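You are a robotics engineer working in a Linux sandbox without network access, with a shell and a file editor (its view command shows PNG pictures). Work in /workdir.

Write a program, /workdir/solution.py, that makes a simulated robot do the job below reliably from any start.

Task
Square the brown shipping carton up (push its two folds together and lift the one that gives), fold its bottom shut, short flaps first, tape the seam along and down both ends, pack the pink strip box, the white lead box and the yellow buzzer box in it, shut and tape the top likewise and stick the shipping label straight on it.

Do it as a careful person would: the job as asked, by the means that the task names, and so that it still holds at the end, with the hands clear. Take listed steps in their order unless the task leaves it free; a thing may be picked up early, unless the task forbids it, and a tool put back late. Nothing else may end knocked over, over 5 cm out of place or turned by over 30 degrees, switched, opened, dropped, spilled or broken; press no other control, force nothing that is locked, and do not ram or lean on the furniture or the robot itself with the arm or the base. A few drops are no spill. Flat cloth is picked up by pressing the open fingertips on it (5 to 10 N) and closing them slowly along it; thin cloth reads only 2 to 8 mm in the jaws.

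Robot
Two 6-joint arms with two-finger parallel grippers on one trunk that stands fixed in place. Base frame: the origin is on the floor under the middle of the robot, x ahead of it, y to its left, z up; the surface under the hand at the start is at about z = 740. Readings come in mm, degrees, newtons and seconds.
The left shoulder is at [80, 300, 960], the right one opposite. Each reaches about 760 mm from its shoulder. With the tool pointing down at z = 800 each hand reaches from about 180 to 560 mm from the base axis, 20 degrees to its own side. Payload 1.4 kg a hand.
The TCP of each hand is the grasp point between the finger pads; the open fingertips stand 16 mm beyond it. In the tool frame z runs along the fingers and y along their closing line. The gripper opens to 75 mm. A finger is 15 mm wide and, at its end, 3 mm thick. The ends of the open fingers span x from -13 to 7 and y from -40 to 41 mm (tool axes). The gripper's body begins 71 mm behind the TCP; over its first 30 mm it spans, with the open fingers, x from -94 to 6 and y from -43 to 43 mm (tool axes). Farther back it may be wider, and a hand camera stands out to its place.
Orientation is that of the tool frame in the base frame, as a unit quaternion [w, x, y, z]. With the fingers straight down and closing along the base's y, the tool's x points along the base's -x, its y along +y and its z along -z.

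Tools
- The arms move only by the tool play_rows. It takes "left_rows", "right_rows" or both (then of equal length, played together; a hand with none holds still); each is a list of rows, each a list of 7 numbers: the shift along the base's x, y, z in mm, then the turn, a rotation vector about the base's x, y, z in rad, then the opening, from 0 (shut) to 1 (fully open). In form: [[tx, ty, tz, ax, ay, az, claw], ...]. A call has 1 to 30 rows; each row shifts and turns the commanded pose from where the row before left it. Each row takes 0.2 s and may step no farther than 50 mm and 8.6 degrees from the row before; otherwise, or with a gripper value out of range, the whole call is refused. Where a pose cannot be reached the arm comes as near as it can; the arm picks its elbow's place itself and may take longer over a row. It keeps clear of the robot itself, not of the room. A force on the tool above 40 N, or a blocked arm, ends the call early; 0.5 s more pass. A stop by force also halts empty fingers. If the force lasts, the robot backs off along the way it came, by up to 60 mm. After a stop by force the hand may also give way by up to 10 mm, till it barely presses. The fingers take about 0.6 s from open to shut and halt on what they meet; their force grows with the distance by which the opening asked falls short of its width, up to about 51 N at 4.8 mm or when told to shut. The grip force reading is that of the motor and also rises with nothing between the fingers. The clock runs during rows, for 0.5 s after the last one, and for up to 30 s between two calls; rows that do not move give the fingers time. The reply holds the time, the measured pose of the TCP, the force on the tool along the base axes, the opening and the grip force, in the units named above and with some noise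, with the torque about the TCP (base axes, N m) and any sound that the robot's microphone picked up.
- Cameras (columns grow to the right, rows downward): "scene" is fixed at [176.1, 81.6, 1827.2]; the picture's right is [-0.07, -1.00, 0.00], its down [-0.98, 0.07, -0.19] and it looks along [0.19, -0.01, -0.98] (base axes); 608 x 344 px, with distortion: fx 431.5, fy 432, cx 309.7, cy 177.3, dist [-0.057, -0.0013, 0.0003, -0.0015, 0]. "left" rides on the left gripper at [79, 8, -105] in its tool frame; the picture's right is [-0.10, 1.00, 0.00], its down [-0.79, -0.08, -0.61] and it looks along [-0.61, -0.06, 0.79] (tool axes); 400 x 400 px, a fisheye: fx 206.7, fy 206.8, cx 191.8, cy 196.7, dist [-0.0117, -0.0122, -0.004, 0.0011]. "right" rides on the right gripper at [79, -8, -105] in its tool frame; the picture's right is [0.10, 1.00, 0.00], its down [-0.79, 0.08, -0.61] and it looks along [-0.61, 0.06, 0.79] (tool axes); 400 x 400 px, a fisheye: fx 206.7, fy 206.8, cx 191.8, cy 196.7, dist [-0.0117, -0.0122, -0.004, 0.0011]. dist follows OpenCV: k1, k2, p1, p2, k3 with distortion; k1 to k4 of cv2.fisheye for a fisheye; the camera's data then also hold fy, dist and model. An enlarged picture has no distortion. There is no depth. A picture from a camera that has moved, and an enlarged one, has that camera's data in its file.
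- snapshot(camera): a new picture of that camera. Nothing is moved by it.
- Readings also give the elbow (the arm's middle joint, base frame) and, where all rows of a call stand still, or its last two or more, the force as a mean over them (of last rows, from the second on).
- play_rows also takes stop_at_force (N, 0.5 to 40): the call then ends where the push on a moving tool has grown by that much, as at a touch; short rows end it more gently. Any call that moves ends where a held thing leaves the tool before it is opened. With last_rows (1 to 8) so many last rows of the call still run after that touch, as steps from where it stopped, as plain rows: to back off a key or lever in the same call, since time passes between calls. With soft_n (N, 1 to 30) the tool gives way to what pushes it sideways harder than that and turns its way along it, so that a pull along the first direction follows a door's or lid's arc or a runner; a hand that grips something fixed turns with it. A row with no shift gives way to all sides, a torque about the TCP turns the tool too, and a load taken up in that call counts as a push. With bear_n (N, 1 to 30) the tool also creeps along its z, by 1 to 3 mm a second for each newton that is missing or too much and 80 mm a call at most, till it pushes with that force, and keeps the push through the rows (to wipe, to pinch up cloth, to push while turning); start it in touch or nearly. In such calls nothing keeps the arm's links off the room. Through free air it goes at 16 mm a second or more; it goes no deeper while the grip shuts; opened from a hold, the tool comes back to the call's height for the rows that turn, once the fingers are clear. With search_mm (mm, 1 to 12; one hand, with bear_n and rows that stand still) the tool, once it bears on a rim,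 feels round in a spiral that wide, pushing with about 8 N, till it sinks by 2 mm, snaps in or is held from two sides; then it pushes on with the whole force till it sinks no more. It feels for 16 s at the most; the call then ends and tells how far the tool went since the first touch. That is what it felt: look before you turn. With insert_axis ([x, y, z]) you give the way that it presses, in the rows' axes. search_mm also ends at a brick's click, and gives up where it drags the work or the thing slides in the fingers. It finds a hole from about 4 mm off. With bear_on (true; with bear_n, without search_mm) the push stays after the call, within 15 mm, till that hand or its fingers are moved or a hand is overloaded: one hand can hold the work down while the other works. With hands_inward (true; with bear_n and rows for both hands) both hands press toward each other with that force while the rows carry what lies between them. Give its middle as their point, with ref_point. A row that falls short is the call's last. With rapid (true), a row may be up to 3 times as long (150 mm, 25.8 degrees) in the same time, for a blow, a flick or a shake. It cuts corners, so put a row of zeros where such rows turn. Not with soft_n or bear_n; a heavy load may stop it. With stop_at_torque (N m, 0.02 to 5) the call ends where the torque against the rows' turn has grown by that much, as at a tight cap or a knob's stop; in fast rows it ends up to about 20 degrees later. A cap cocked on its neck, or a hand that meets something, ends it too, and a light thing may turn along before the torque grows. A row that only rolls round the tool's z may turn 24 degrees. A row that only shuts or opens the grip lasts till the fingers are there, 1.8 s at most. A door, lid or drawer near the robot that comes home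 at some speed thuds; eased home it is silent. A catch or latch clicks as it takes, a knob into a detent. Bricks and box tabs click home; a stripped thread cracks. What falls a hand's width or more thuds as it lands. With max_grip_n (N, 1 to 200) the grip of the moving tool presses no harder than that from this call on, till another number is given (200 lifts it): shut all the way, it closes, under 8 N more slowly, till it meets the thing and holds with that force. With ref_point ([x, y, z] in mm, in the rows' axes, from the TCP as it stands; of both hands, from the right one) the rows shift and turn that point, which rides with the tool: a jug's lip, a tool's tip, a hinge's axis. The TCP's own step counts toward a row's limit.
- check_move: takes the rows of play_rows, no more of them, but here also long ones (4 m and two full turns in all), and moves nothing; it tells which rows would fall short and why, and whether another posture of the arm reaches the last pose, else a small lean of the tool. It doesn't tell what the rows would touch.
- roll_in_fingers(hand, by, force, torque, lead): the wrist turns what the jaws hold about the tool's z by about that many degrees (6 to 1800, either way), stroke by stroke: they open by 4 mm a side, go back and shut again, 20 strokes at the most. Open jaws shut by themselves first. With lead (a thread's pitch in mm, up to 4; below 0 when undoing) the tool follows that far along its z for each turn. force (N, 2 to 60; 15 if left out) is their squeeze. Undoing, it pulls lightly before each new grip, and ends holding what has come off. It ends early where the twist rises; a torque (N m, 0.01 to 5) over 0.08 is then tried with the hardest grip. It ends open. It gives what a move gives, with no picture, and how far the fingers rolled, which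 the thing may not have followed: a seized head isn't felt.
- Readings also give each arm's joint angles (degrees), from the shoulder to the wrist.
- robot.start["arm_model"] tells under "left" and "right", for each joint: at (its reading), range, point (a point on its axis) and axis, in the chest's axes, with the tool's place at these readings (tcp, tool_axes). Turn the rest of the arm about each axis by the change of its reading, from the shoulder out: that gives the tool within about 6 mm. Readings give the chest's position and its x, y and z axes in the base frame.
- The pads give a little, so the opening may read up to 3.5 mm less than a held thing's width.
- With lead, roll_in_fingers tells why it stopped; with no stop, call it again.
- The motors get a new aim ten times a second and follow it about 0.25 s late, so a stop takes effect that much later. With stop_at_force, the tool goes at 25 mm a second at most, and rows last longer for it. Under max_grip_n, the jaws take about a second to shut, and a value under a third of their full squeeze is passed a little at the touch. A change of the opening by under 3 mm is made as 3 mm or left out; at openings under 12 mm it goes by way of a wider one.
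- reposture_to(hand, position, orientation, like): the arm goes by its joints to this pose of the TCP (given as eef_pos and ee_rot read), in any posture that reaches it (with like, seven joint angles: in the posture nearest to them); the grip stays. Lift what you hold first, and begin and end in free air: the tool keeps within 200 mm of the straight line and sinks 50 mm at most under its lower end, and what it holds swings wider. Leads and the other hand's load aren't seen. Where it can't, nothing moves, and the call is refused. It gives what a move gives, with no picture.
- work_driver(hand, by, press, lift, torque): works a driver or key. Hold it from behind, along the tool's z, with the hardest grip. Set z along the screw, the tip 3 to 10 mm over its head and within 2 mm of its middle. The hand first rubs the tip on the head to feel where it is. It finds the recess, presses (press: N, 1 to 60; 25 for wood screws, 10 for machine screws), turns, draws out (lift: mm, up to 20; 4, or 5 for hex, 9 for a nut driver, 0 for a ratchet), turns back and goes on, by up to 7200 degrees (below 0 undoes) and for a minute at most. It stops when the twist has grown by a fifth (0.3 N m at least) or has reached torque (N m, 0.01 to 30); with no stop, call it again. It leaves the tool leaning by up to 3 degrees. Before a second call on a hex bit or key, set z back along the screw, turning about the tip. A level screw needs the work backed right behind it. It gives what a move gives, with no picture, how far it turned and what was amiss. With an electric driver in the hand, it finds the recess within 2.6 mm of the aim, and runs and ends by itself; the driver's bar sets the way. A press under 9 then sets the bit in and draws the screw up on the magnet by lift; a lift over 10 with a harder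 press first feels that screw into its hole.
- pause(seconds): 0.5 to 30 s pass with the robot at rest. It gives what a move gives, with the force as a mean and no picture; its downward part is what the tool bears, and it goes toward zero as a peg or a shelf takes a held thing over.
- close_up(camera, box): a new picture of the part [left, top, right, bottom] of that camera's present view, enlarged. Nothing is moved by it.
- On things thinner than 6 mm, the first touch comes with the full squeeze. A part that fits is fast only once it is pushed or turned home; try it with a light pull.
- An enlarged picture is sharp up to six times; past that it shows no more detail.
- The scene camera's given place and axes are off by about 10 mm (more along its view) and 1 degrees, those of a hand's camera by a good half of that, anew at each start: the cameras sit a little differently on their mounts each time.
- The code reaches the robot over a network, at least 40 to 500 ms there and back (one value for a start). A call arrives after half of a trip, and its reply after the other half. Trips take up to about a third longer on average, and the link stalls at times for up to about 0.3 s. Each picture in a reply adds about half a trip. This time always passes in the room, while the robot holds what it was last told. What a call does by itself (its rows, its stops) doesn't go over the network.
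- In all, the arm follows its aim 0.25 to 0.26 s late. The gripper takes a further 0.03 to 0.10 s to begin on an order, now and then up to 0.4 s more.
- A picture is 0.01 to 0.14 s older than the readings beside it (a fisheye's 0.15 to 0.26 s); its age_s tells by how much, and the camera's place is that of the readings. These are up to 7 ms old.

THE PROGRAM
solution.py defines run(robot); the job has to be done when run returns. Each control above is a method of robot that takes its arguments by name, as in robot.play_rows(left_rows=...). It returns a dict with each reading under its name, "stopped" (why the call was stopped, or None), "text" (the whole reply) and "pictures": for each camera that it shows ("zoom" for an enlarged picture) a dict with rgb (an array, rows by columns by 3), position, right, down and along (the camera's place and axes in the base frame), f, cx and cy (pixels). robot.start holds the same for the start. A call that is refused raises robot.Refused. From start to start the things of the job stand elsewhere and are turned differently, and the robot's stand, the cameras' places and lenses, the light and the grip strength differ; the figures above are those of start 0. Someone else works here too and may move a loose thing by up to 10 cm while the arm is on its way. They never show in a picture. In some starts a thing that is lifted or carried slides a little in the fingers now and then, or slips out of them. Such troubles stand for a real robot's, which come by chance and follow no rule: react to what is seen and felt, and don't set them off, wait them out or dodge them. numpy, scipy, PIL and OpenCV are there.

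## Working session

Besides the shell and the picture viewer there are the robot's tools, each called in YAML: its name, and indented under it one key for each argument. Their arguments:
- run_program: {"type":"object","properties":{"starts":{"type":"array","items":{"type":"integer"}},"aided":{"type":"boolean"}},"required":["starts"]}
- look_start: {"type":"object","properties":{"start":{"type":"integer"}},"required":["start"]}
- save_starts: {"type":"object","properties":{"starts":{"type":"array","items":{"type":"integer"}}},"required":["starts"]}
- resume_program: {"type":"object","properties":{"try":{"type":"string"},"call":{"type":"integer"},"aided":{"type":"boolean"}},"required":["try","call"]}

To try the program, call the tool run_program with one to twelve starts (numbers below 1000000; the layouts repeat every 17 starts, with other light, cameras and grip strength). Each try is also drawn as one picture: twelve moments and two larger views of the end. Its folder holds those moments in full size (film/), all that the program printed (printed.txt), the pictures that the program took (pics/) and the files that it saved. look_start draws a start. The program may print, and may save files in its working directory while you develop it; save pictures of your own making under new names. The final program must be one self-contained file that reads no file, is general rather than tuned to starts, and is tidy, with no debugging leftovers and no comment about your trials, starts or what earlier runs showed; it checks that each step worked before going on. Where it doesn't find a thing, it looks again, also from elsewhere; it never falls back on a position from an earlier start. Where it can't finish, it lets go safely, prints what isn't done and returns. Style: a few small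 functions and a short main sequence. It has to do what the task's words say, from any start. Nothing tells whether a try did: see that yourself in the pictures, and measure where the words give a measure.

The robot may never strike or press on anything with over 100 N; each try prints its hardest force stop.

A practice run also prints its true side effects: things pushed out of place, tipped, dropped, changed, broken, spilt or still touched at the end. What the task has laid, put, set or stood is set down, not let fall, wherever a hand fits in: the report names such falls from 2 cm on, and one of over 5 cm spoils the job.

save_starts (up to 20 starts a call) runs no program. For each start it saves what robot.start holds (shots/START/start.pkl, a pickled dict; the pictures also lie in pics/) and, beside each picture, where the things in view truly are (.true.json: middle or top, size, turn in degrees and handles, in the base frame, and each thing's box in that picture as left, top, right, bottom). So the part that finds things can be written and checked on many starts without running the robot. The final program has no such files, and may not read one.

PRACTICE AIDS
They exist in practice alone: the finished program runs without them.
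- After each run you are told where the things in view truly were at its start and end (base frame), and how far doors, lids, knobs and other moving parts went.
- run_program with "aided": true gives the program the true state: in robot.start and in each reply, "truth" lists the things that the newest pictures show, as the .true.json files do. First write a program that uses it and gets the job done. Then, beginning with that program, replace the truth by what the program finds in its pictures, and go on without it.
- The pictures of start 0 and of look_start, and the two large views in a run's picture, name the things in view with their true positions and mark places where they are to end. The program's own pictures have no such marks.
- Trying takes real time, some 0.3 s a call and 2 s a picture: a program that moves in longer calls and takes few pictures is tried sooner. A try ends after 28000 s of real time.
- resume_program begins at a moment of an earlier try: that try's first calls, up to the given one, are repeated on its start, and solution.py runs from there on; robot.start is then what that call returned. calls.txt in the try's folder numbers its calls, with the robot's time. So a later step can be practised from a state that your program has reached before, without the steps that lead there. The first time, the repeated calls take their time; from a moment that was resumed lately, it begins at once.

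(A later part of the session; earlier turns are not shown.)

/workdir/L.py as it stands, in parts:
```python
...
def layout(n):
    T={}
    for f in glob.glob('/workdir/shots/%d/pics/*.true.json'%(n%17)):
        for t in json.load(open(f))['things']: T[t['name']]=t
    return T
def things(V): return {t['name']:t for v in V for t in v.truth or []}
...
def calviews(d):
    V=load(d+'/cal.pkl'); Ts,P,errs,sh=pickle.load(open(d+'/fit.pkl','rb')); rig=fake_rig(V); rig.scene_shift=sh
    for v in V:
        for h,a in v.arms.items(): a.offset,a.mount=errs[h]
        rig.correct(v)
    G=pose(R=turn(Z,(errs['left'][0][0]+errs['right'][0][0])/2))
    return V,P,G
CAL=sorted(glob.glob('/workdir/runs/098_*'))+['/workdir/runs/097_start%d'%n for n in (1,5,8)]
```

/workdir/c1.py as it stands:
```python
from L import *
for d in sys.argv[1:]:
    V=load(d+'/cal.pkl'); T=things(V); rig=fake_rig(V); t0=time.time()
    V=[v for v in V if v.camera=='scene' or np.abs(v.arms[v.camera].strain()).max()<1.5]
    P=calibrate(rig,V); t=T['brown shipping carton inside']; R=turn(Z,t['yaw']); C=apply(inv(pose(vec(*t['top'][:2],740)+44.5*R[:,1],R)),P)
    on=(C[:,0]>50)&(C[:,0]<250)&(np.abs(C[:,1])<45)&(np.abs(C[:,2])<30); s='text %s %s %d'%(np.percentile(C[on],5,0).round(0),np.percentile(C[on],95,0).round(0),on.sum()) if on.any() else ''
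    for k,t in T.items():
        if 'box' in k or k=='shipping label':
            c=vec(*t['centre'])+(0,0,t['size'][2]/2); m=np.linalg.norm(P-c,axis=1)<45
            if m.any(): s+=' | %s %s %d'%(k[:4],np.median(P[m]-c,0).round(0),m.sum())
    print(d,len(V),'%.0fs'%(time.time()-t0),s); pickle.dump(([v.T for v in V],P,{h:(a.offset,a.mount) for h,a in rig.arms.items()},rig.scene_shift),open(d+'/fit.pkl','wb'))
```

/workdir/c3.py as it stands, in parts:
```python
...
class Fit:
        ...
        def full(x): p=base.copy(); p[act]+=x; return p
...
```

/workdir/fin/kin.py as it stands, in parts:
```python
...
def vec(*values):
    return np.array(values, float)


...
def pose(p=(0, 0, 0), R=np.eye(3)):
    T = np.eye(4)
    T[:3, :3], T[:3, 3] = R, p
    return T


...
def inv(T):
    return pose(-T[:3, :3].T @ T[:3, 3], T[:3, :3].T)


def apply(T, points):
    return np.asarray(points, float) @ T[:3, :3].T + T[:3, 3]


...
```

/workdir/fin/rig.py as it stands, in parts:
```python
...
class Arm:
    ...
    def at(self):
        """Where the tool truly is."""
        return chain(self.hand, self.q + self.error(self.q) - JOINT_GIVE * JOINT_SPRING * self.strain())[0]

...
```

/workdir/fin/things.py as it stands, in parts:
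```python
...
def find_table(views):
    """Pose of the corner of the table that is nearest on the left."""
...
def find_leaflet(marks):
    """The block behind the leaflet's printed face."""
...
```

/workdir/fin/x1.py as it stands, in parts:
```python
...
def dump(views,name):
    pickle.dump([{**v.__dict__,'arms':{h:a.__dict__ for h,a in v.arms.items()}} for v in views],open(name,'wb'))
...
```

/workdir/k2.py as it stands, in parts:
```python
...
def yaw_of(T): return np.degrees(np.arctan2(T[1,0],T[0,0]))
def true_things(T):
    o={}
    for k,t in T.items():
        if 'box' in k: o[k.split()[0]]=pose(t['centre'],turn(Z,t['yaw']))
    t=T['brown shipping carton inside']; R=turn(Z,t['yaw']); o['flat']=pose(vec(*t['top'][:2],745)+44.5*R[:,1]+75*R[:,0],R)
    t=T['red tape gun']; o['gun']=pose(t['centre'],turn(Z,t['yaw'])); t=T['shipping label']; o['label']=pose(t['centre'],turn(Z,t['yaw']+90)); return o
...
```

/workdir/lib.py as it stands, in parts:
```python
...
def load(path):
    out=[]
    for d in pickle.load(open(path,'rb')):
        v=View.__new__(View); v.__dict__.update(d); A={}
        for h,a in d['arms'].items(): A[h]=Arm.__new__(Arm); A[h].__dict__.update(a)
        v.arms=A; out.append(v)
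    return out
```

```bash
cd /workdir && (python3 c1.py runs/099_start{0,4,6} > /tmp/a.txt &  python3 c1.py runs/099_start{11,12,14} > /tmp/b.txt; wait); grep -h -E "^(cal|runs)" /tmp/a.txt /tmp/b.txt | cut -c1-200
sed -i "s|^CAL=.*|CAL=sorted(glob.glob('/workdir/runs/09[89]_*')+['/workdir/runs/097_start%d'%n for n in (1,5,8)],key=lambda d:int(d.split('start')[1]))|" L.py
cat > lay.py <<'EOF'
from L import *
from k2 import true_things,yaw_of
W=np.full((3*300,6*330,3),255,np.uint8); ALL={}
for n,d in enumerate(CAL):
    V,P,G=calviews(d); T=things(V); o=true_things(T); ox,oy=(n%6)*330,(n//6)*300; tb=inv(G)@find_table(V); lf=find_leaflet(P); foot=inv(G)@lf[0]@pose((-100,0,-130))
    def px(p): p=np.atleast_2d(p); return np.c_[ox+165-p[:,1]*.235,oy+250-p[:,0]*.235*1].astype(np.int32)
    def rect(F,s,c,at=(0,0)): cv2.polylines(W,[px(apply(F,[(at[0]+a*s[0]/2,at[1]+b*s[1]/2,0) for a,b in((1,1),(1,-1),(-1,-1),(-1,1))]))],True,c,1)
    for k,c in (('pink',(255,0,255)),('white',(90,90,90)),('yellow',(0,190,190))): rect(o[k],BOXES[k],c)
    rect(o['flat'],FLAT,(30,80,160)); cv2.circle(W,tuple(map(int,px(apply(o['flat'],(150,0,0)))[0])),4,(0,0,0),-1); rect(o['gun'],(310,120),(0,0,255)); rect(o['label'],(118,118),(255,0,0),(25,0))
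    rect(pose(tb[:3,3]),(700,1300),(0,160,0),(350,-650)); rect(foot,(2,400),(0,0,0))
    rect(np.eye(4),(320,860),(0,0,0)); cv2.putText(W,str(n),(ox+5,oy+40),0,.8,(0,0,0),2)
    for x in (300,400,500): cv2.line(W,tuple(map(int,px(vec(x,-15,0))[0])),tuple(map(int,px(vec(x,15,0))[0])),(0,160,0))
    print(n,' '.join('%s(%.0f,%.0f,%.0f)'%(k[:3],*o[k][:2,3],yaw_of(o[k])) for k in ('flat','pink','white','yellow','gun','label')),'table',tb[:2,3].round(),'foot',foot[:2,3].round()); ALL[n]=dict(o,table=tb,foot=foot)
cv2.imwrite('pics/lay.png',W); pickle.dump(ALL,open('layouts.pkl','wb'))
EOF
python3 lay.py
```

```text
cal 7955 7211 2710 scene 275 rms 0.74 [134  49  31  35  12  14  84  85 145  82 129 176  78 133  69 102  36 142 193 141 197  58  64  51  91  63 140  76  61  39]
runs/099_start0 30 21s text [ 87. -21.  12.] [229.  20.  14.] 73 | pink [  5. -20.   0.] 15 | ship [-28.  31.  -3.] 3
cal 6484 4804 1991 scene 306 rms 0.56 [152  53  60  20   6  15 106 101 120  67  46  53 159  52 148 114 102  21  46  30  83  30  13  35  41 122  14  67  48  54  13]
runs/099_start4 31 20s text [93. 14. 12.] [197.  19.  13.] 10 | pink [14. -2.  1.] 7 | whit [  3. -11.  -1.] 6 | yell [-9. -8. -1.] 7 | ship [-33.  25.  -1.] 3
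cal 4655 6292 2154 scene 278 rms 0.77 [164  35  52  10   4  13  66  90 122  75  46  57  61 143  60  96  77 103  25  51  67 113  68  33  41  51 142  49  97  67  64  12]
runs/099_start6 32 22s text [ 95. -23.   7.] [235.  15.  10.] 35 | pink [  5. -12.  -3.] 25 | yell [-1. -1. -7.] 1 | ship [-37.  17.  -6.] 2
cal 6788 9941 3300 scene 479 rms 0.66 [221  94 100  31   6  27 118 148 163  67  66 100 182 102 183 117 131  16 135 132 165 157  67  70 129  70 184 156 123  40]
runs/099_start11 30 22s text [ 70. -22.  11.] [210.  18.  13.] 53 | pink [-18.   0.  -0.] 25 | whit [-6.  8.  2.] 7 | yell [-14.   3.  -2.] 18
cal 8947 11312 3835 scene 473 rms 0.69 [295  73  56  19   7  23 148 135 145 179  90 108 127 220  91 192 123 187  34 111 145 130 130  78  73  83 236  75 182 148 138  54]
runs/099_start12 32 24s text [ 75. -25.  10.] [218.  14.  12.] 74 | pink [-3. -5. -1.] 23 | whit [ 1.  4. -3.] 5 | yell [-16.  19.  -6.] 5 | ship [-38.  -6.  -9.] 1
cal 10563 10301 3607 scene 486 rms 0.70 [253  53 102  20  32  26 171 160  14 192  99  56 114 200  86 225 145 114  34 121 108 152  55  88 180 242  68 177 139 155  26]
runs/099_start14 31 20s text [ 90. -32.  10.] [214.   8.  13.] 28 | pink [-12.   6.  -2.] 4 | whit [  6. -18.  -2.] 21 | yell [  2. -13.  -1.] 22 | ship [-33.   9.  -3.] 1
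0 fla(396,11,-87) pin(420,270,171) whi(317,406,-175) yel(477,471,65) gun(542,-391,-10) lab(613,-229,-11) table [169. 640.] foot [610. 146.]
1 fla(421,-47,-85) pin(407,228,-69) whi(398,392,-108) yel(522,283,-89) gun(537,-466,0) lab(536,-283,5) table [262. 604.] foot [745. -14.]
2 fla(479,-79,-72) pin(428,278,28) whi(602,291,30) yel(696,48,9) gun(615,-549,22) lab(652,-299,-25) table [297. 502.] foot [779. -44.]
3 fla(501,-67,-68) pin(478,205,-170) whi(465,385,92) yel(602,216,-68) gun(552,-467,10) lab(712,-279,-5) table [295. 605.] foot [768. 100.]
4 fla(348,-113,-93) pin(332,260,-99) whi(472,308,-8) yel(512,147,146) gun(542,-467,6) lab(500,-328,-9) table [208. 555.] foot [673. -47.]
5 fla(384,-187,-99) pin(435,65,8) whi(459,279,76) yel(647,211,-174) gun(538,-605,12) lab(565,-440,-5) table [218. 453.] foot [ 625. -112.]
6 fla(483,-63,-102) pin(410,195,-4) whi(444,337,-58) yel(650,171,-48) gun(494,-476,10) lab(605,-350,0) table [267. 555.] foot [724. -22.]
7 fla(326,13,-70) pin(428,331,-49) whi(260,283,-154) yel(570,-63,-151) gun(381,-492,3) lab(524,-335,5) table [143. 550.] foot [633.  -8.]
8 fla(451,-164,-121) pin(443,120,-47) whi(483,330,63) yel(647,233,43) gun(483,-482,0) lab(688,-386,8) table [264. 513.] foot [637. -54.]
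9 fla(334,-102,-94) pin(303,176,-9) whi(240,327,-108) yel(400,366,80) gun(331,-492,25) lab(544,-361,-6) table [102. 537.] foot [480.  33.]
10 fla(462,-64,-76) pin(524,225,-31) whi(431,377,-73) yel(580,341,-178) gun(464,-455,13) lab(695,-282,-4) table [253. 606.] foot [658.  55.]
11 fla(370,-80,-90) pin(435,272,74) whi(253,295,25) yel(550,146,58) gun(394,-476,10) lab(505,-350,0) table [167. 549.] foot [612. -23.]
12 fla(409,-74,-93) pin(338,217,178) whi(453,308,11) yel(617,151,-45) gun(478,-503,-2) lab(605,-335,7) table [209. 557.] foot [699.  52.]
13 fla(274,-154,-80) pin(332,186,36) whi(229,336,129) yel(455,149,-12) gun(323,-478,3) lab(543,-408,24) table [130. 512.] foot [572. -17.]
14 fla(373,-176,-83) pin(557,-39,89) whi(389,237,34) yel(328,114,42) gun(479,-562,4) lab(594,-382,-25) table [165. 511.] foot [627. -68.]
15 fla(309,-56,-122) pin(366,252,144) whi(220,367,-120) yel(423,382,95) gun(344,-436,-2) lab(460,-293,0) table [125. 594.] foot [588.   3.]
16 fla(330,-236,-177) pin(240,113,-9) whi(399,237,1) yel(512,153,44) gun(344,-576,10) lab(455,-450,0) table [131. 460.] foot [570. -87.]
```

View /workdir/pics/lay.png

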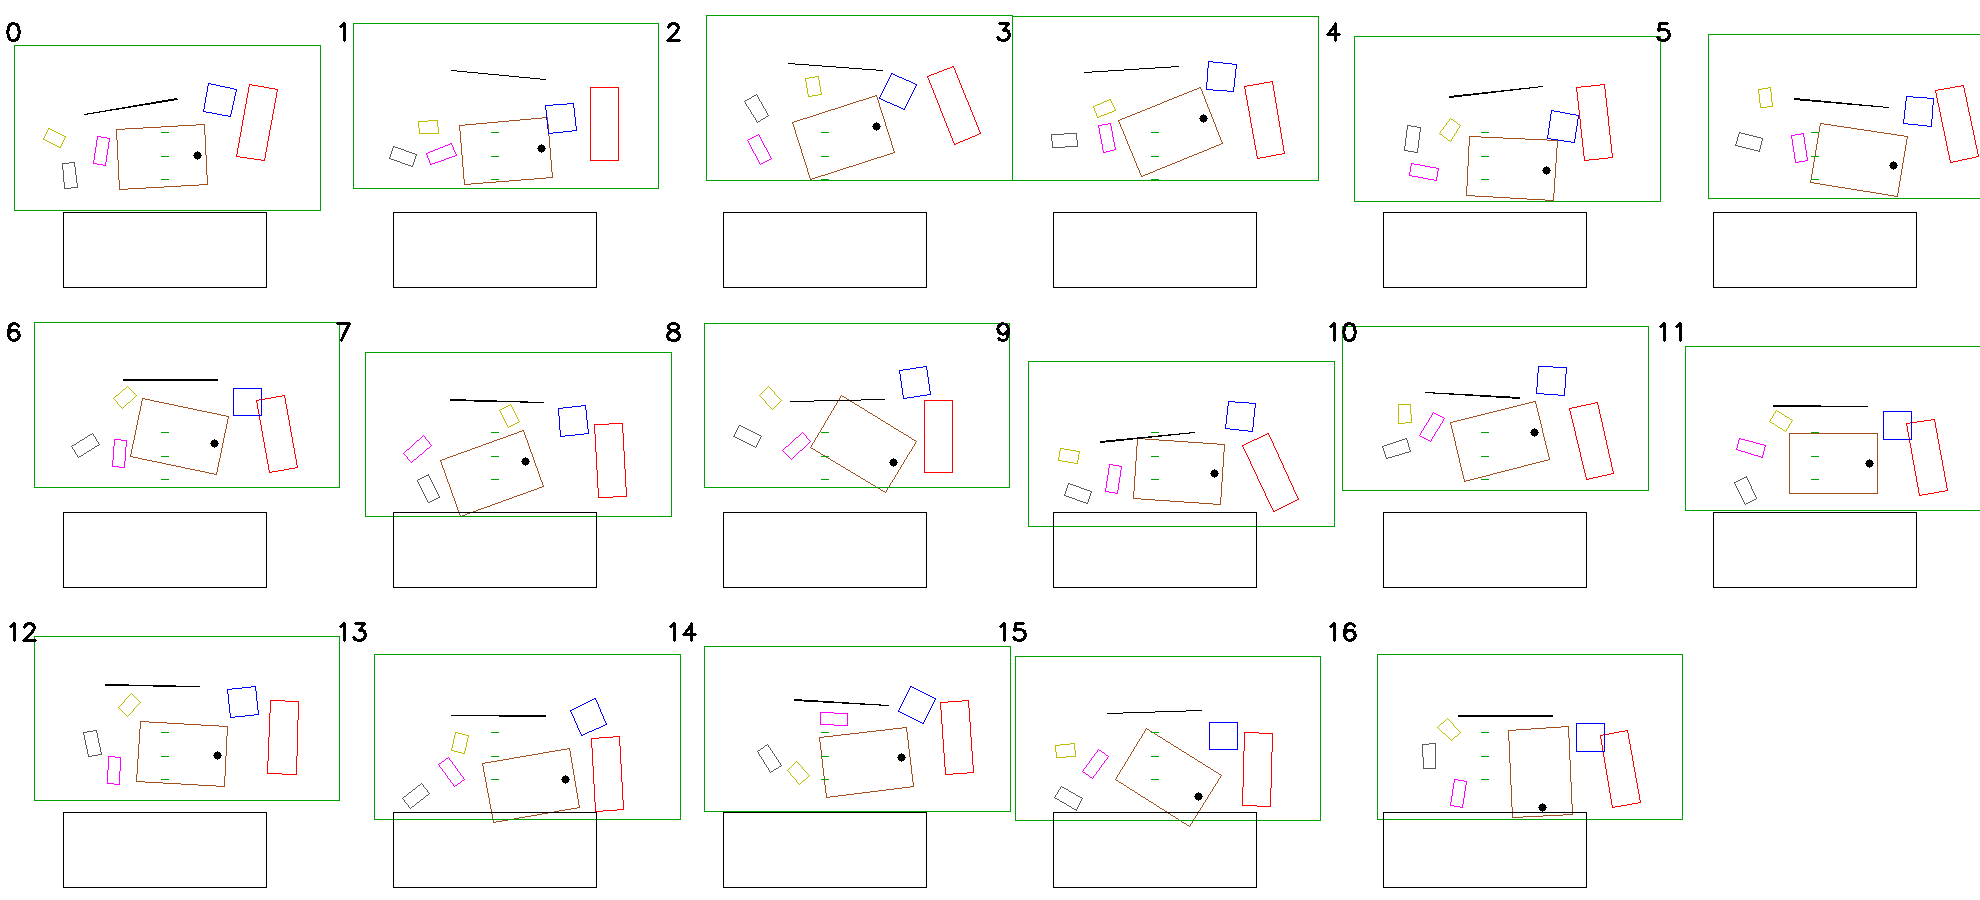

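```bash
cd /workdir && python3 - <<'EOF'
from L import *
A=pickle.load(open('layouts.pkl','rb')); ims=[]
for n,d in enumerate(CAL):
    V,P,G=calviews(d); T=things(V); T.update(layout(n)); t=T.get('leaflet'); lf=find_leaflet(P)[0]
    print(n,t and {k:v for k,v in t.items() if k not in('name','box')},'foot',A[n]['foot'][:2,3].round(),'lean %.1f'%np.degrees(np.arccos(lf[2,2])),'edge',A[n]['table'][0,3].round())
    if n in (8,9,0): ims+= [cv2.resize(V[0].rgb[:,:,::-1],(608,344)),cv2.resize(V[10].rgb[:,:,::-1],(344,344)),cv2.resize(V[11].rgb[:,:,::-1],(344,344))]
cv2.imwrite('pics/a.png',np.vstack([np.hstack(ims[i:i+3]) for i in (0,3,6)]))
EOF
```

```text
0 {'centre': [710.0, 144.0, 873.0], 'size': [420.0, 193.0, 265.0], 'yaw': -80.0, 'tilt': 0, 'foot_top_z': [740.0, 1005.0]} foot [610. 146.] lean 30.6 edge 169.0
1 {'centre': [836.0, -28.0, 873.0], 'size': [420.0, 193.0, 265.0], 'yaw': -96.0, 'tilt': 0, 'foot_top_z': [740.0, 1005.0]} foot [745. -14.] lean 30.5 edge 262.0
2 {'centre': [888.0, -53.0, 873.0], 'size': [420.0, 193.0, 265.0], 'yaw': -94.0, 'tilt': 0, 'foot_top_z': [740.0, 1005.0]} foot [779. -44.] lean 30.6 edge 297.0
3 {'centre': [876.0, 88.0, 873.0], 'size': [420.0, 193.0, 265.0], 'yaw': -86.0, 'tilt': 0, 'foot_top_z': [740.0, 1005.0]} foot [768. 100.] lean 30.6 edge 295.0
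4 {'centre': [772.0, -82.0, 873.0], 'size': [420.0, 193.0, 265.0], 'yaw': -84.0, 'tilt': 0, 'foot_top_z': [740.0, 1005.0]} foot [673. -47.] lean 30.6 edge 208.0
5 {'centre': [729.0, -122.0, 873.0], 'size': [420.0, 193.0, 265.0], 'yaw': -95.0, 'tilt': 0, 'foot_top_z': [740.0, 1005.0]} foot [ 625. -112.] lean 31.3 edge 218.0
6 {'centre': [819.0, -30.0, 873.0], 'size': [420.0, 193.0, 265.0], 'yaw': -90.0, 'tilt': 0, 'foot_top_z': [740.0, 1005.0]} foot [724. -22.] lean 30.7 edge 267.0
7 {'centre': [737.0, -23.0, 873.0], 'size': [420.0, 193.0, 265.0], 'yaw': -91.0, 'tilt': 0, 'foot_top_z': [740.0, 1005.0]} foot [633.  -8.] lean 30.8 edge 143.0
8 {'centre': [746.0, -67.0, 873.0], 'size': [420.0, 193.0, 265.0], 'yaw': -88.0, 'tilt': 0, 'foot_top_z': [740.0, 1005.0]} foot [637. -54.] lean 30.0 edge 264.0
9 {'centre': [576.0, 21.0, 873.0], 'size': [420.0, 193.0, 265.0], 'yaw': -85.0, 'tilt': 0, 'foot_top_z': [740.0, 1005.0]} foot [480.  33.] lean 31.5 edge 102.0
10 {'centre': [756.0, 35.0, 873.0], 'size': [420.0, 193.0, 265.0], 'yaw': -94.0, 'tilt': 0, 'foot_top_z': [740.0, 1005.0]} foot [658.  55.] lean 30.9 edge 253.0
11 {'centre': [719.0, -30.0, 873.0], 'size': [420.0, 193.0, 265.0], 'yaw': -90.0, 'tilt': 0, 'foot_top_z': [740.0, 1005.0]} foot [612. -23.] lean 30.6 edge 167.0
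12 {'centre': [802.0, 35.0, 873.0], 'size': [420.0, 193.0, 265.0], 'yaw': -91.0, 'tilt': 0, 'foot_top_z': [740.0, 1005.0]} foot [699.  52.] lean 31.3 edge 209.0
13 {'centre': [682.0, -29.0, 873.0], 'size': [420.0, 193.0, 265.0], 'yaw': -90.0, 'tilt': 0, 'foot_top_z': [740.0, 1005.0]} foot [572. -17.] lean 30.4 edge 130.0
14 {'centre': [726.0, -84.0, 873.0], 'size': [420.0, 193.0, 265.0], 'yaw': -93.0, 'tilt': 0, 'foot_top_z': [740.0, 1005.0]} foot [627. -68.] lean 30.7 edge 165.0
15 {'centre': [694.0, -5.0, 873.0], 'size': [420.0, 193.0, 265.0], 'yaw': -87.0, 'tilt': 0, 'foot_top_z': [740.0, 1005.0]} foot [588.   3.] lean 30.7 edge 125.0
16 {'centre': [669.0, -130.0, 873.0], 'size': [420.0, 193.0, 265.0], 'yaw': -90.0, 'tilt': 0, 'foot_top_z': [740.0, 1005.0]} foot [570. -87.] lean 30.2 edge 131.0
```

View /workdir/pics/a.png

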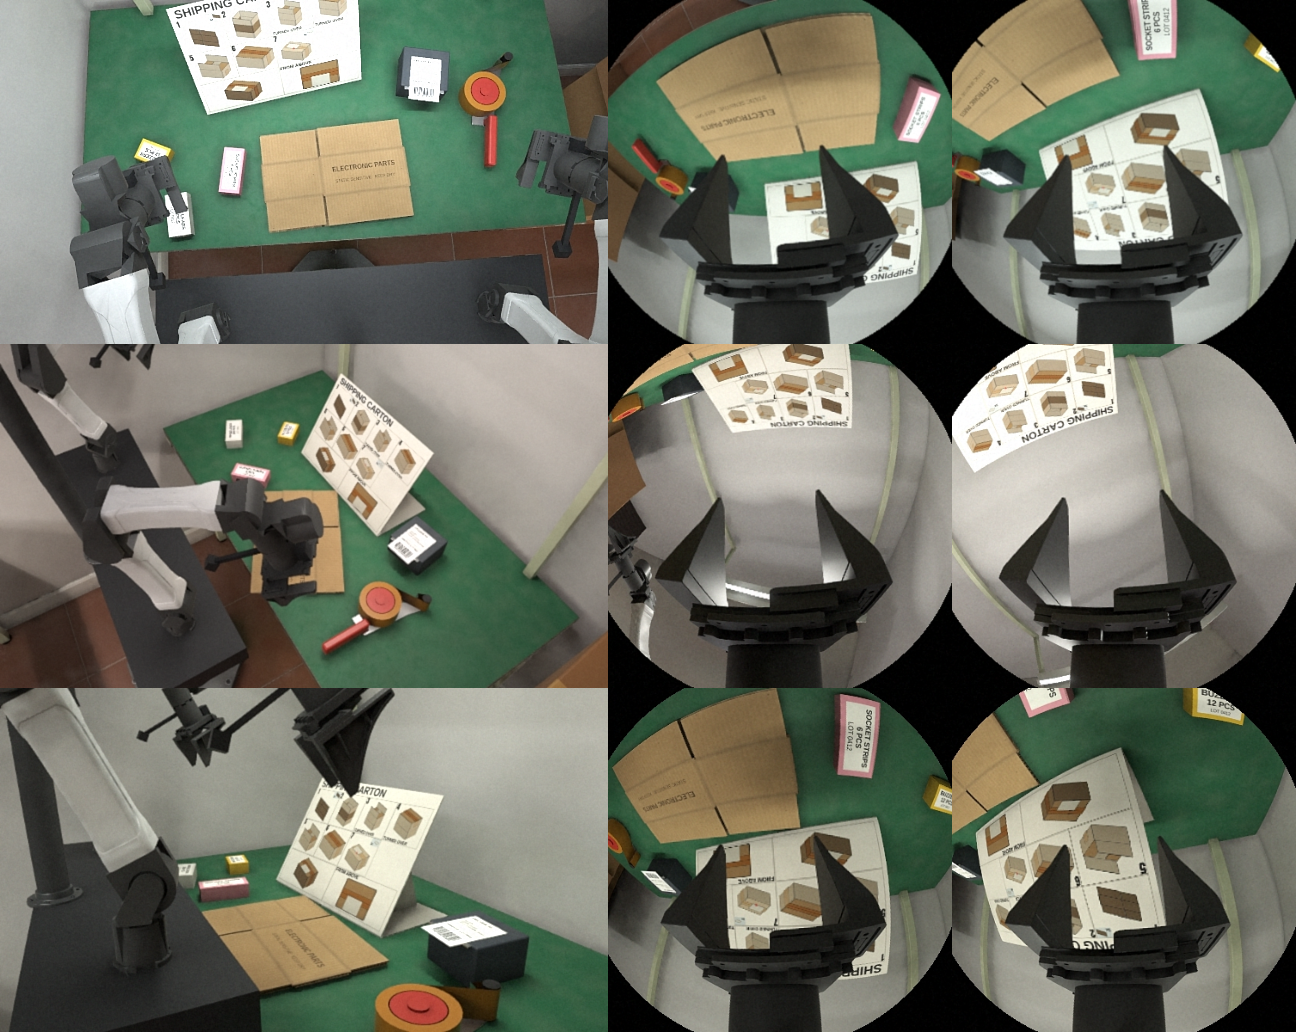

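```bash
cd /workdir && cat runs/047_start0/solution.py 2>/dev/null | sed -n '/^def run/,$p'; ls runs/047_start0 | head -20; cat runs/047_start0/log.txt | cut -c1-190; cat src/e17.py; echo; cat runs/056_start0/log.txt | cut -c1-170 | head -30
```

```text
def run(robot):
    rig,ex=begin(robot,'046_start0/ck_sq'); L,R=rig.arms['left'],rig.arms['right']
    K,th,T=ctruth(rig); S=pose((385,-25,918),turn(Z,-90)); u=S[:3,0]
    stand0(rig,K,th,S); save(rig,'stood')
    hold_back(rig,S,8); ctruth(rig,'both'); shot(rig,'both',at=(380,0,900),size=200)
    rig.grip({'left':40/75}); rig.move({'left':[shifted(L.aim,-35*u+40*Z),shifted(L.aim,-90*u+60*Z),shifted(L.aim,-160*u+50*Z)]})
    K,th,T=ctruth(rig,'handed'); B=apply(K,cparts(th)['c back wall'][1]); log('back',apply(inv(S),B))
    S=shifted(S,u*apply(inv(S),B)[0])
    if th<20 or K[2,1]>-.97: return
    save(rig,'held',S=S,th=th)
    fold_a(rig,S,th); save(rig,'a',S=S); fold_b(rig,S); save(rig,'b',S=S)


calls.txt
ck_a.pkl
ck_b.pkl
ck_held.pkl
ck_stood.pkl
film
film.png
log.txt
pics
printed.txt
s00_shut.png
s01_both.png
s02_pinch.png
s03_pinch.png
s04_roll.png
shots.pkl
solution.py
    th=87  | c [398.8   7.8 819.5] yaw -83.3 uz -0.01 v [0.99 0.12 0.  ] 
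under t49 l at [296.9  40.6 905.3] err [ 0.6 -1.2 -0.7] 0.3deg F [-0.2 -3.4 -1.1] w 60.4
   under th=86  | c [398.6   7.2 818.5] yaw -83.3 uz -0.00 v [ 0.99  0.12 -0.  ] 
   26 th=86 bB=-1 | c [400.9   8.1 818.5] yaw -84.5 uz -0.00 v [1.  0.1 0. ] 
   0 th=52 bB=-6 fT=1 | c [440.1  52.2 870. ] yaw -83.1 uz 0.00 v [ 0.92  0.11 -0.39] 
shut t52 l at [371.1  48.1 976.2] err [ 0.1 -1.5 -0.7] 0.9deg F [-0.5 -0.5 -3.3] w 2.6
shut t52 r at [ 420.3 -200.6  948.5] err [ 1.5 -1.5 -0.5] 0.6deg F [-6.   1.6 -1.3] w 12.2
   free th=52 bB=-6 | c [436.3  54.1 887.2] yaw -83.9 uz -0.01 v [ 0.91  0.1  -0.4 ] 
   hang th=36 bB=-1 fT=5 | c [410.3  31.3 867.6] yaw -88.4 uz -0.00 v [ 0.03  0.   -1.  ] 
hang t61 l at [465.7  20.9 982.5] err [ 3.7 -4.1  1.5] 1.1deg F [ 4.8 -3.   3. ] w 2.6
CHECKPOINT stood call 45
back t72 r at [453.7 -88.8 973.5] err [-8.3  0.8 -4.9] 2.2deg F [ 2.7  2.  -0.8] w 2.8
   both th=36 bB=-2 fT=1 rB=-1 | c [413.3  33.3 867.9] yaw -87.4 uz -0.00 v [ 0.03  0.   -1.  ] 
UNREACHABLE left [ 462.  185. 1031.] (array([ -6.7,  31.5,  54.3,  89. , -37.7,  81.5]), np.float64(-0.9868097689299162))
   handed th=37 bB=-3 lT=-1 rB=-1 | c [414.2  33.  868. ] yaw -87.8 uz 0.00 v [ 0.03  0.   -1.  ] 
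back [  0.2  78.3 -48.6]
CHECKPOINT held call 60
   wall th=95 bT=2 lT=-1 rB=-1 | c [393.5 -38.7 866.3] yaw -88.7 uz -0.00 v [ 0.  0. -1.] 
wall t89 l at [322.5  81.7 903.4] err [-0.1 -2.5 -3.1] 0.7deg F [-3.   3.8 -0.6] w 74.8
wall t89 r at [459.2 -92.1 969.7] err [-2.8 -2.5  0.4] 0.6deg F [-6.7 -3.5 -0.5] w 2.8
   half th=90 bT=2 lB=27 lT=-1 rB=-1 | c [396.  -29.7 866.3] yaw -89.5 uz -0.00 v [ 0.  0. -1.] 
half t96 l at [336.2  61.  983.7] err [ 3.2 -5.4  6.4] 3.0deg F [-0.1  2.6  6. ] w 74.6
   short th=87 bT=2 lB=86 lT=-1 rB=-1 | c [396.5 -25.8 866.3] yaw -89.2 uz 0.00 v [-0. -0. -1.] 
short t101 l at [338.3  47.7 930.7] err [ 5.3 -2.6  1.8] 1.5deg F [ 0.  -1.8  1.3] w 74.8
   pinch th=87 fB=-2 fT=3 lB=83 lT=-1 rB=-1 | c [388.  -23.7 866.3] yaw -87.9 uz -0.00 v [ 0.  0. -1.] 
pinch t106 l at [317.2  48.6 934.1] err [ 9.2 -2.   2.6] 2.6deg F [0.4 2.2 2.4] w 2.6
CHECKPOINT a call 90
   let go th=88 bB=-4 fT=3 lB=83 lT=-1 rB=-1 | c [382.9 -24.6 868.7] yaw -88.5 uz -0.00 v [ 0.03  0.   -1.  ] 
   half th=98 bB=-11 fB=1 fT=4 lB=60 lT=-1 rB=9 | c [380.4 -10.5 868.6] yaw -88.4 uz 0.00 v [ 0.03  0.   -1.  ] 
half t114 r at [ 438.  -127.2  968.8] err [  1.  -11.3  -9.9] 2.6deg F [ 0.1 -5.8  2. ] w 74.6
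   short th=101 bB=-16 fT=8 lB=60 lT=-1 rB=11 | c [377.3  -5.1 866. ] yaw -87.4 uz -0.00 v [ 0.  0. -1.] 
short t119 r at [ 438.3 -128.   921.4] err [  1.3 -28.2  -8.9] 6.5deg F [-2.2 -8.9  4.9] w 74.6
   pinch th=100 bB=-13 fT=5 lB=58 lT=-1 rB=8 | c [382.5  -2.5 866.4] yaw -85.3 uz -0.00 v [ 0.  0. -1.] 
pinch t124 r at [ 458.7 -110.1  922.4] err [ -3.3 -10.  -10.5] 3.6deg F [ 4.7 -3.5  2. ] w 0.0
   roll th=100 bB=-13 bT=-2 fT=10 lB=58 lT=-1 rB=12 | c [371.3  -5.1 866. ] yaw -87.6 uz 0.00 v [ 0.01  0.   -1.  ] 
roll t127 l at [302.1  49.7 933.1] err [-5.9 -1.   1.6] 1.7deg F [-2.7  3.3  7.4] w 3.0
roll t127 r at [ 480.5 -117.2  984.9] err [ 31.1 -17.1  59. ] 12.6deg F [ 3.7 -9.1 16.3] w 0.0
CHECKPOINT b call 114
def run(robot):
    rig,ex=begin(robot,'047_start0/ck_held'); L,R=rig.arms['left'],rig.arms['right']; S,th=ex['S'],ex['th']
    lt=lambda p:end_tool(S,-1,p,48,38); u=S[:3,0]
    def wall(t,d=100,o=10,h=-20):
        t=np.radians(t); return (-110-d*np.cos(t)-o*np.sin(t),75-d*np.sin(t)+o*np.cos(t),h)
    rig.travel('left',lt(wall(th,o=60,h=40)),1)
    rig.move({'left':lt(wall(th,o=35))}); rig.settle('left'); now=th
    for top in (104,125,150):
        rig.move({'left':[lt(wall(t)) for t in np.linspace(now,top,8)]},push={'left':[3*u]*8},speed=50); ctruth(rig,'pushed %d'%top); status(rig,'wall')
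        shot(rig,'p%d'%top,at=(380,0,900),size=200)
        now=40
        rig.move({'left':[lt(wall(t,o=20)) for t in np.linspace(top,now,8)]},push={'left':0*u},speed=50); ctruth(rig,'released')
        rig.robot.pause(seconds=5); ctruth(rig,'later')

   pushed th=111 fT=1 lB=4 lT=-1 rB=-1 | c [399.5 -57.4 867.7] yaw -88.2 uz -0.01 v [-0.01  0.01 -1.  ] 
   rest th=69 lB=1 lT=-1 rB=-1 | c [398.9  -3.  867.6] yaw -88.8 uz -0.01 v [ 0.01  0.01 -1.  ] 
   short th=82 fB=-3 lB=38 lT=-1 rB=-1 | c [395.7 -21.1 867.3] yaw -88.9 uz -0.01 v [ 0.    0.01 -1.  ] 
   short th=87 bT=-2 fB=-2 fT=2 lB=112 lT=-1 rB=-1 | c [391.7 -28.7 866.3] yaw -88.8 uz -0.00 v [-0.  0. -1.] 
short t101 l at [419.7  35.1 926.1] err [ 34.7 -12.7  25.2] 10.3deg F [-0.5 -1.1  7.1] w 0.0
   short free th=87 bT=-1 fB=-1 fT=1 lB=61 lT=-1 rB=-1 | c [392.8 -27.5 866.3] yaw -89.2 uz -0.00 v [ 0.  0. -1.] 
CHECKPOINT short1 call 79
   later th=87 bT=-1 fB=-1 fT=1 lB=61 lT=-1 rB=-1 | c [392.8 -27.5 866.3] yaw -89.2 uz -0.00 v [ 0.  0. -1.] 
pinch t114 l at [471.2  40.5 969.7] err [ 9.2  0.8 -0.2] 2.0deg F [-3.1  3.4  0.3] w 2.8
   handed th=86 bB=1 fB=-2 lB=61 lT=-1 | c [387.1 -29.  866.3] yaw -87.7 uz -0.00 v [ 0.  0. -1.] 
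   short th=86 fB=-2 lB=61 lT=-1 rB=39 | c [386.7 -28.  866.3] yaw -87.6 uz -0.00 v [ 0.  0. -1.] 
   short th=87 bT=-2 fB=-2 fT=2 lB=61 rB=123 | c [382.8 -30.5 866.3] yaw -87.5 uz 0.00 v [ 0.  0. -1.] 
short t130 r at [386.1 -98.9 898.2] err [-3.9  2.9 -2.7] 0.8deg F [-0.8  2.7  4.9] w 0.0
   short free th=87 bT=-2 fB=-2 lB=61 lT=-1 rB=123 | c [382.8 -30.5 866.3] yaw -87.5 uz -0.00 v [ 0.  0. -1.] 
   later th=87 bT=-2 fB=-2 lB=61 lT=-1 rB=123 | c [382.8 -30.5 866.3] yaw -87.5 uz -0.00 v [ 0.  0. -1.] 
CHECKPOINT short2 call 102
   fork th=87 bB=1 bT=2 fB=-1 lB=61 lT=-1 rB=90 | c [386.5 -28.2 866.3] yaw -87.7 uz -0.00 v [-0.  0. -1.] 
fork t143 r at [458.8 -99.2 929.2] err [-1.  -0.9  0.3] 1.1deg F [ 2.  -4.8  7.7] w 12.8
   pressed th=88 bB=-1 bT=1 fB=-1 lB=104 lT=-1 rB=90 | c [386.  -21.8 866.3] yaw -87.5 uz 0.00 v [-0. -0. -1.] 
   roll th=87 bB=17 fB=-1 fT=2 lB=104 lT=-1 rB=97 | c [382.5 -21.7 866.3] yaw -88.1 uz -0.00 v [ 0.  0. -1.] 
roll t153 r at [448.  -97.5 925.2] err [-6.2  1.2 -3.4] 1.9deg F [ 3.7 -0.5  3.5] w 12.4
STOP stopped in row 14 (right hand): the held thing left the tool; the commanded pose is now the measured one
   roll th=87 bB=49 fB=-1 fT=-1 lB=103 lT=-1 rB=96 | c [387.6 -21.5 866.3] yaw -88.1 uz 0.00 v [-0. -0. -1.] 
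roll t157 r at [445.6 -97.1 927.4] err [0. 0. 0.] 0.0deg F [-1.7 -1.1  1. ] w 12.0
CHECKPOINT rolled call 123
before t168 l at [274.3   9.9 978.8] err [ 1.4 -0.8  0.3] 0.5deg F [ 0.5 -0.2 -2.2] w 0.0
   long th=88 bB=54 bT=1 fB=9 lB=86 rB=91 | c [403.5 -22.8 866.3] yaw -93.8 uz 0.00 v [-0. -0. -1.] 
long t172 l at [341.   15.4 977. ] err [14.2  2.4  0.5] 3.5deg F [-7.2  2.  -0.7] w 0.0
long t172 r at [ 451.5 -104.1  925.5] err [ 5.9 -7.  -1.9] 2.6deg F [ 2.  -0.9 -0.2] w 4.2
   long th=88 bB=54 bT=2 fB=12 fT=-1 lB=86 rB=91 | c [412.5 -20.8 866.3] yaw -98.5 uz 0.00 v [ 0. -0. -1.] 
```

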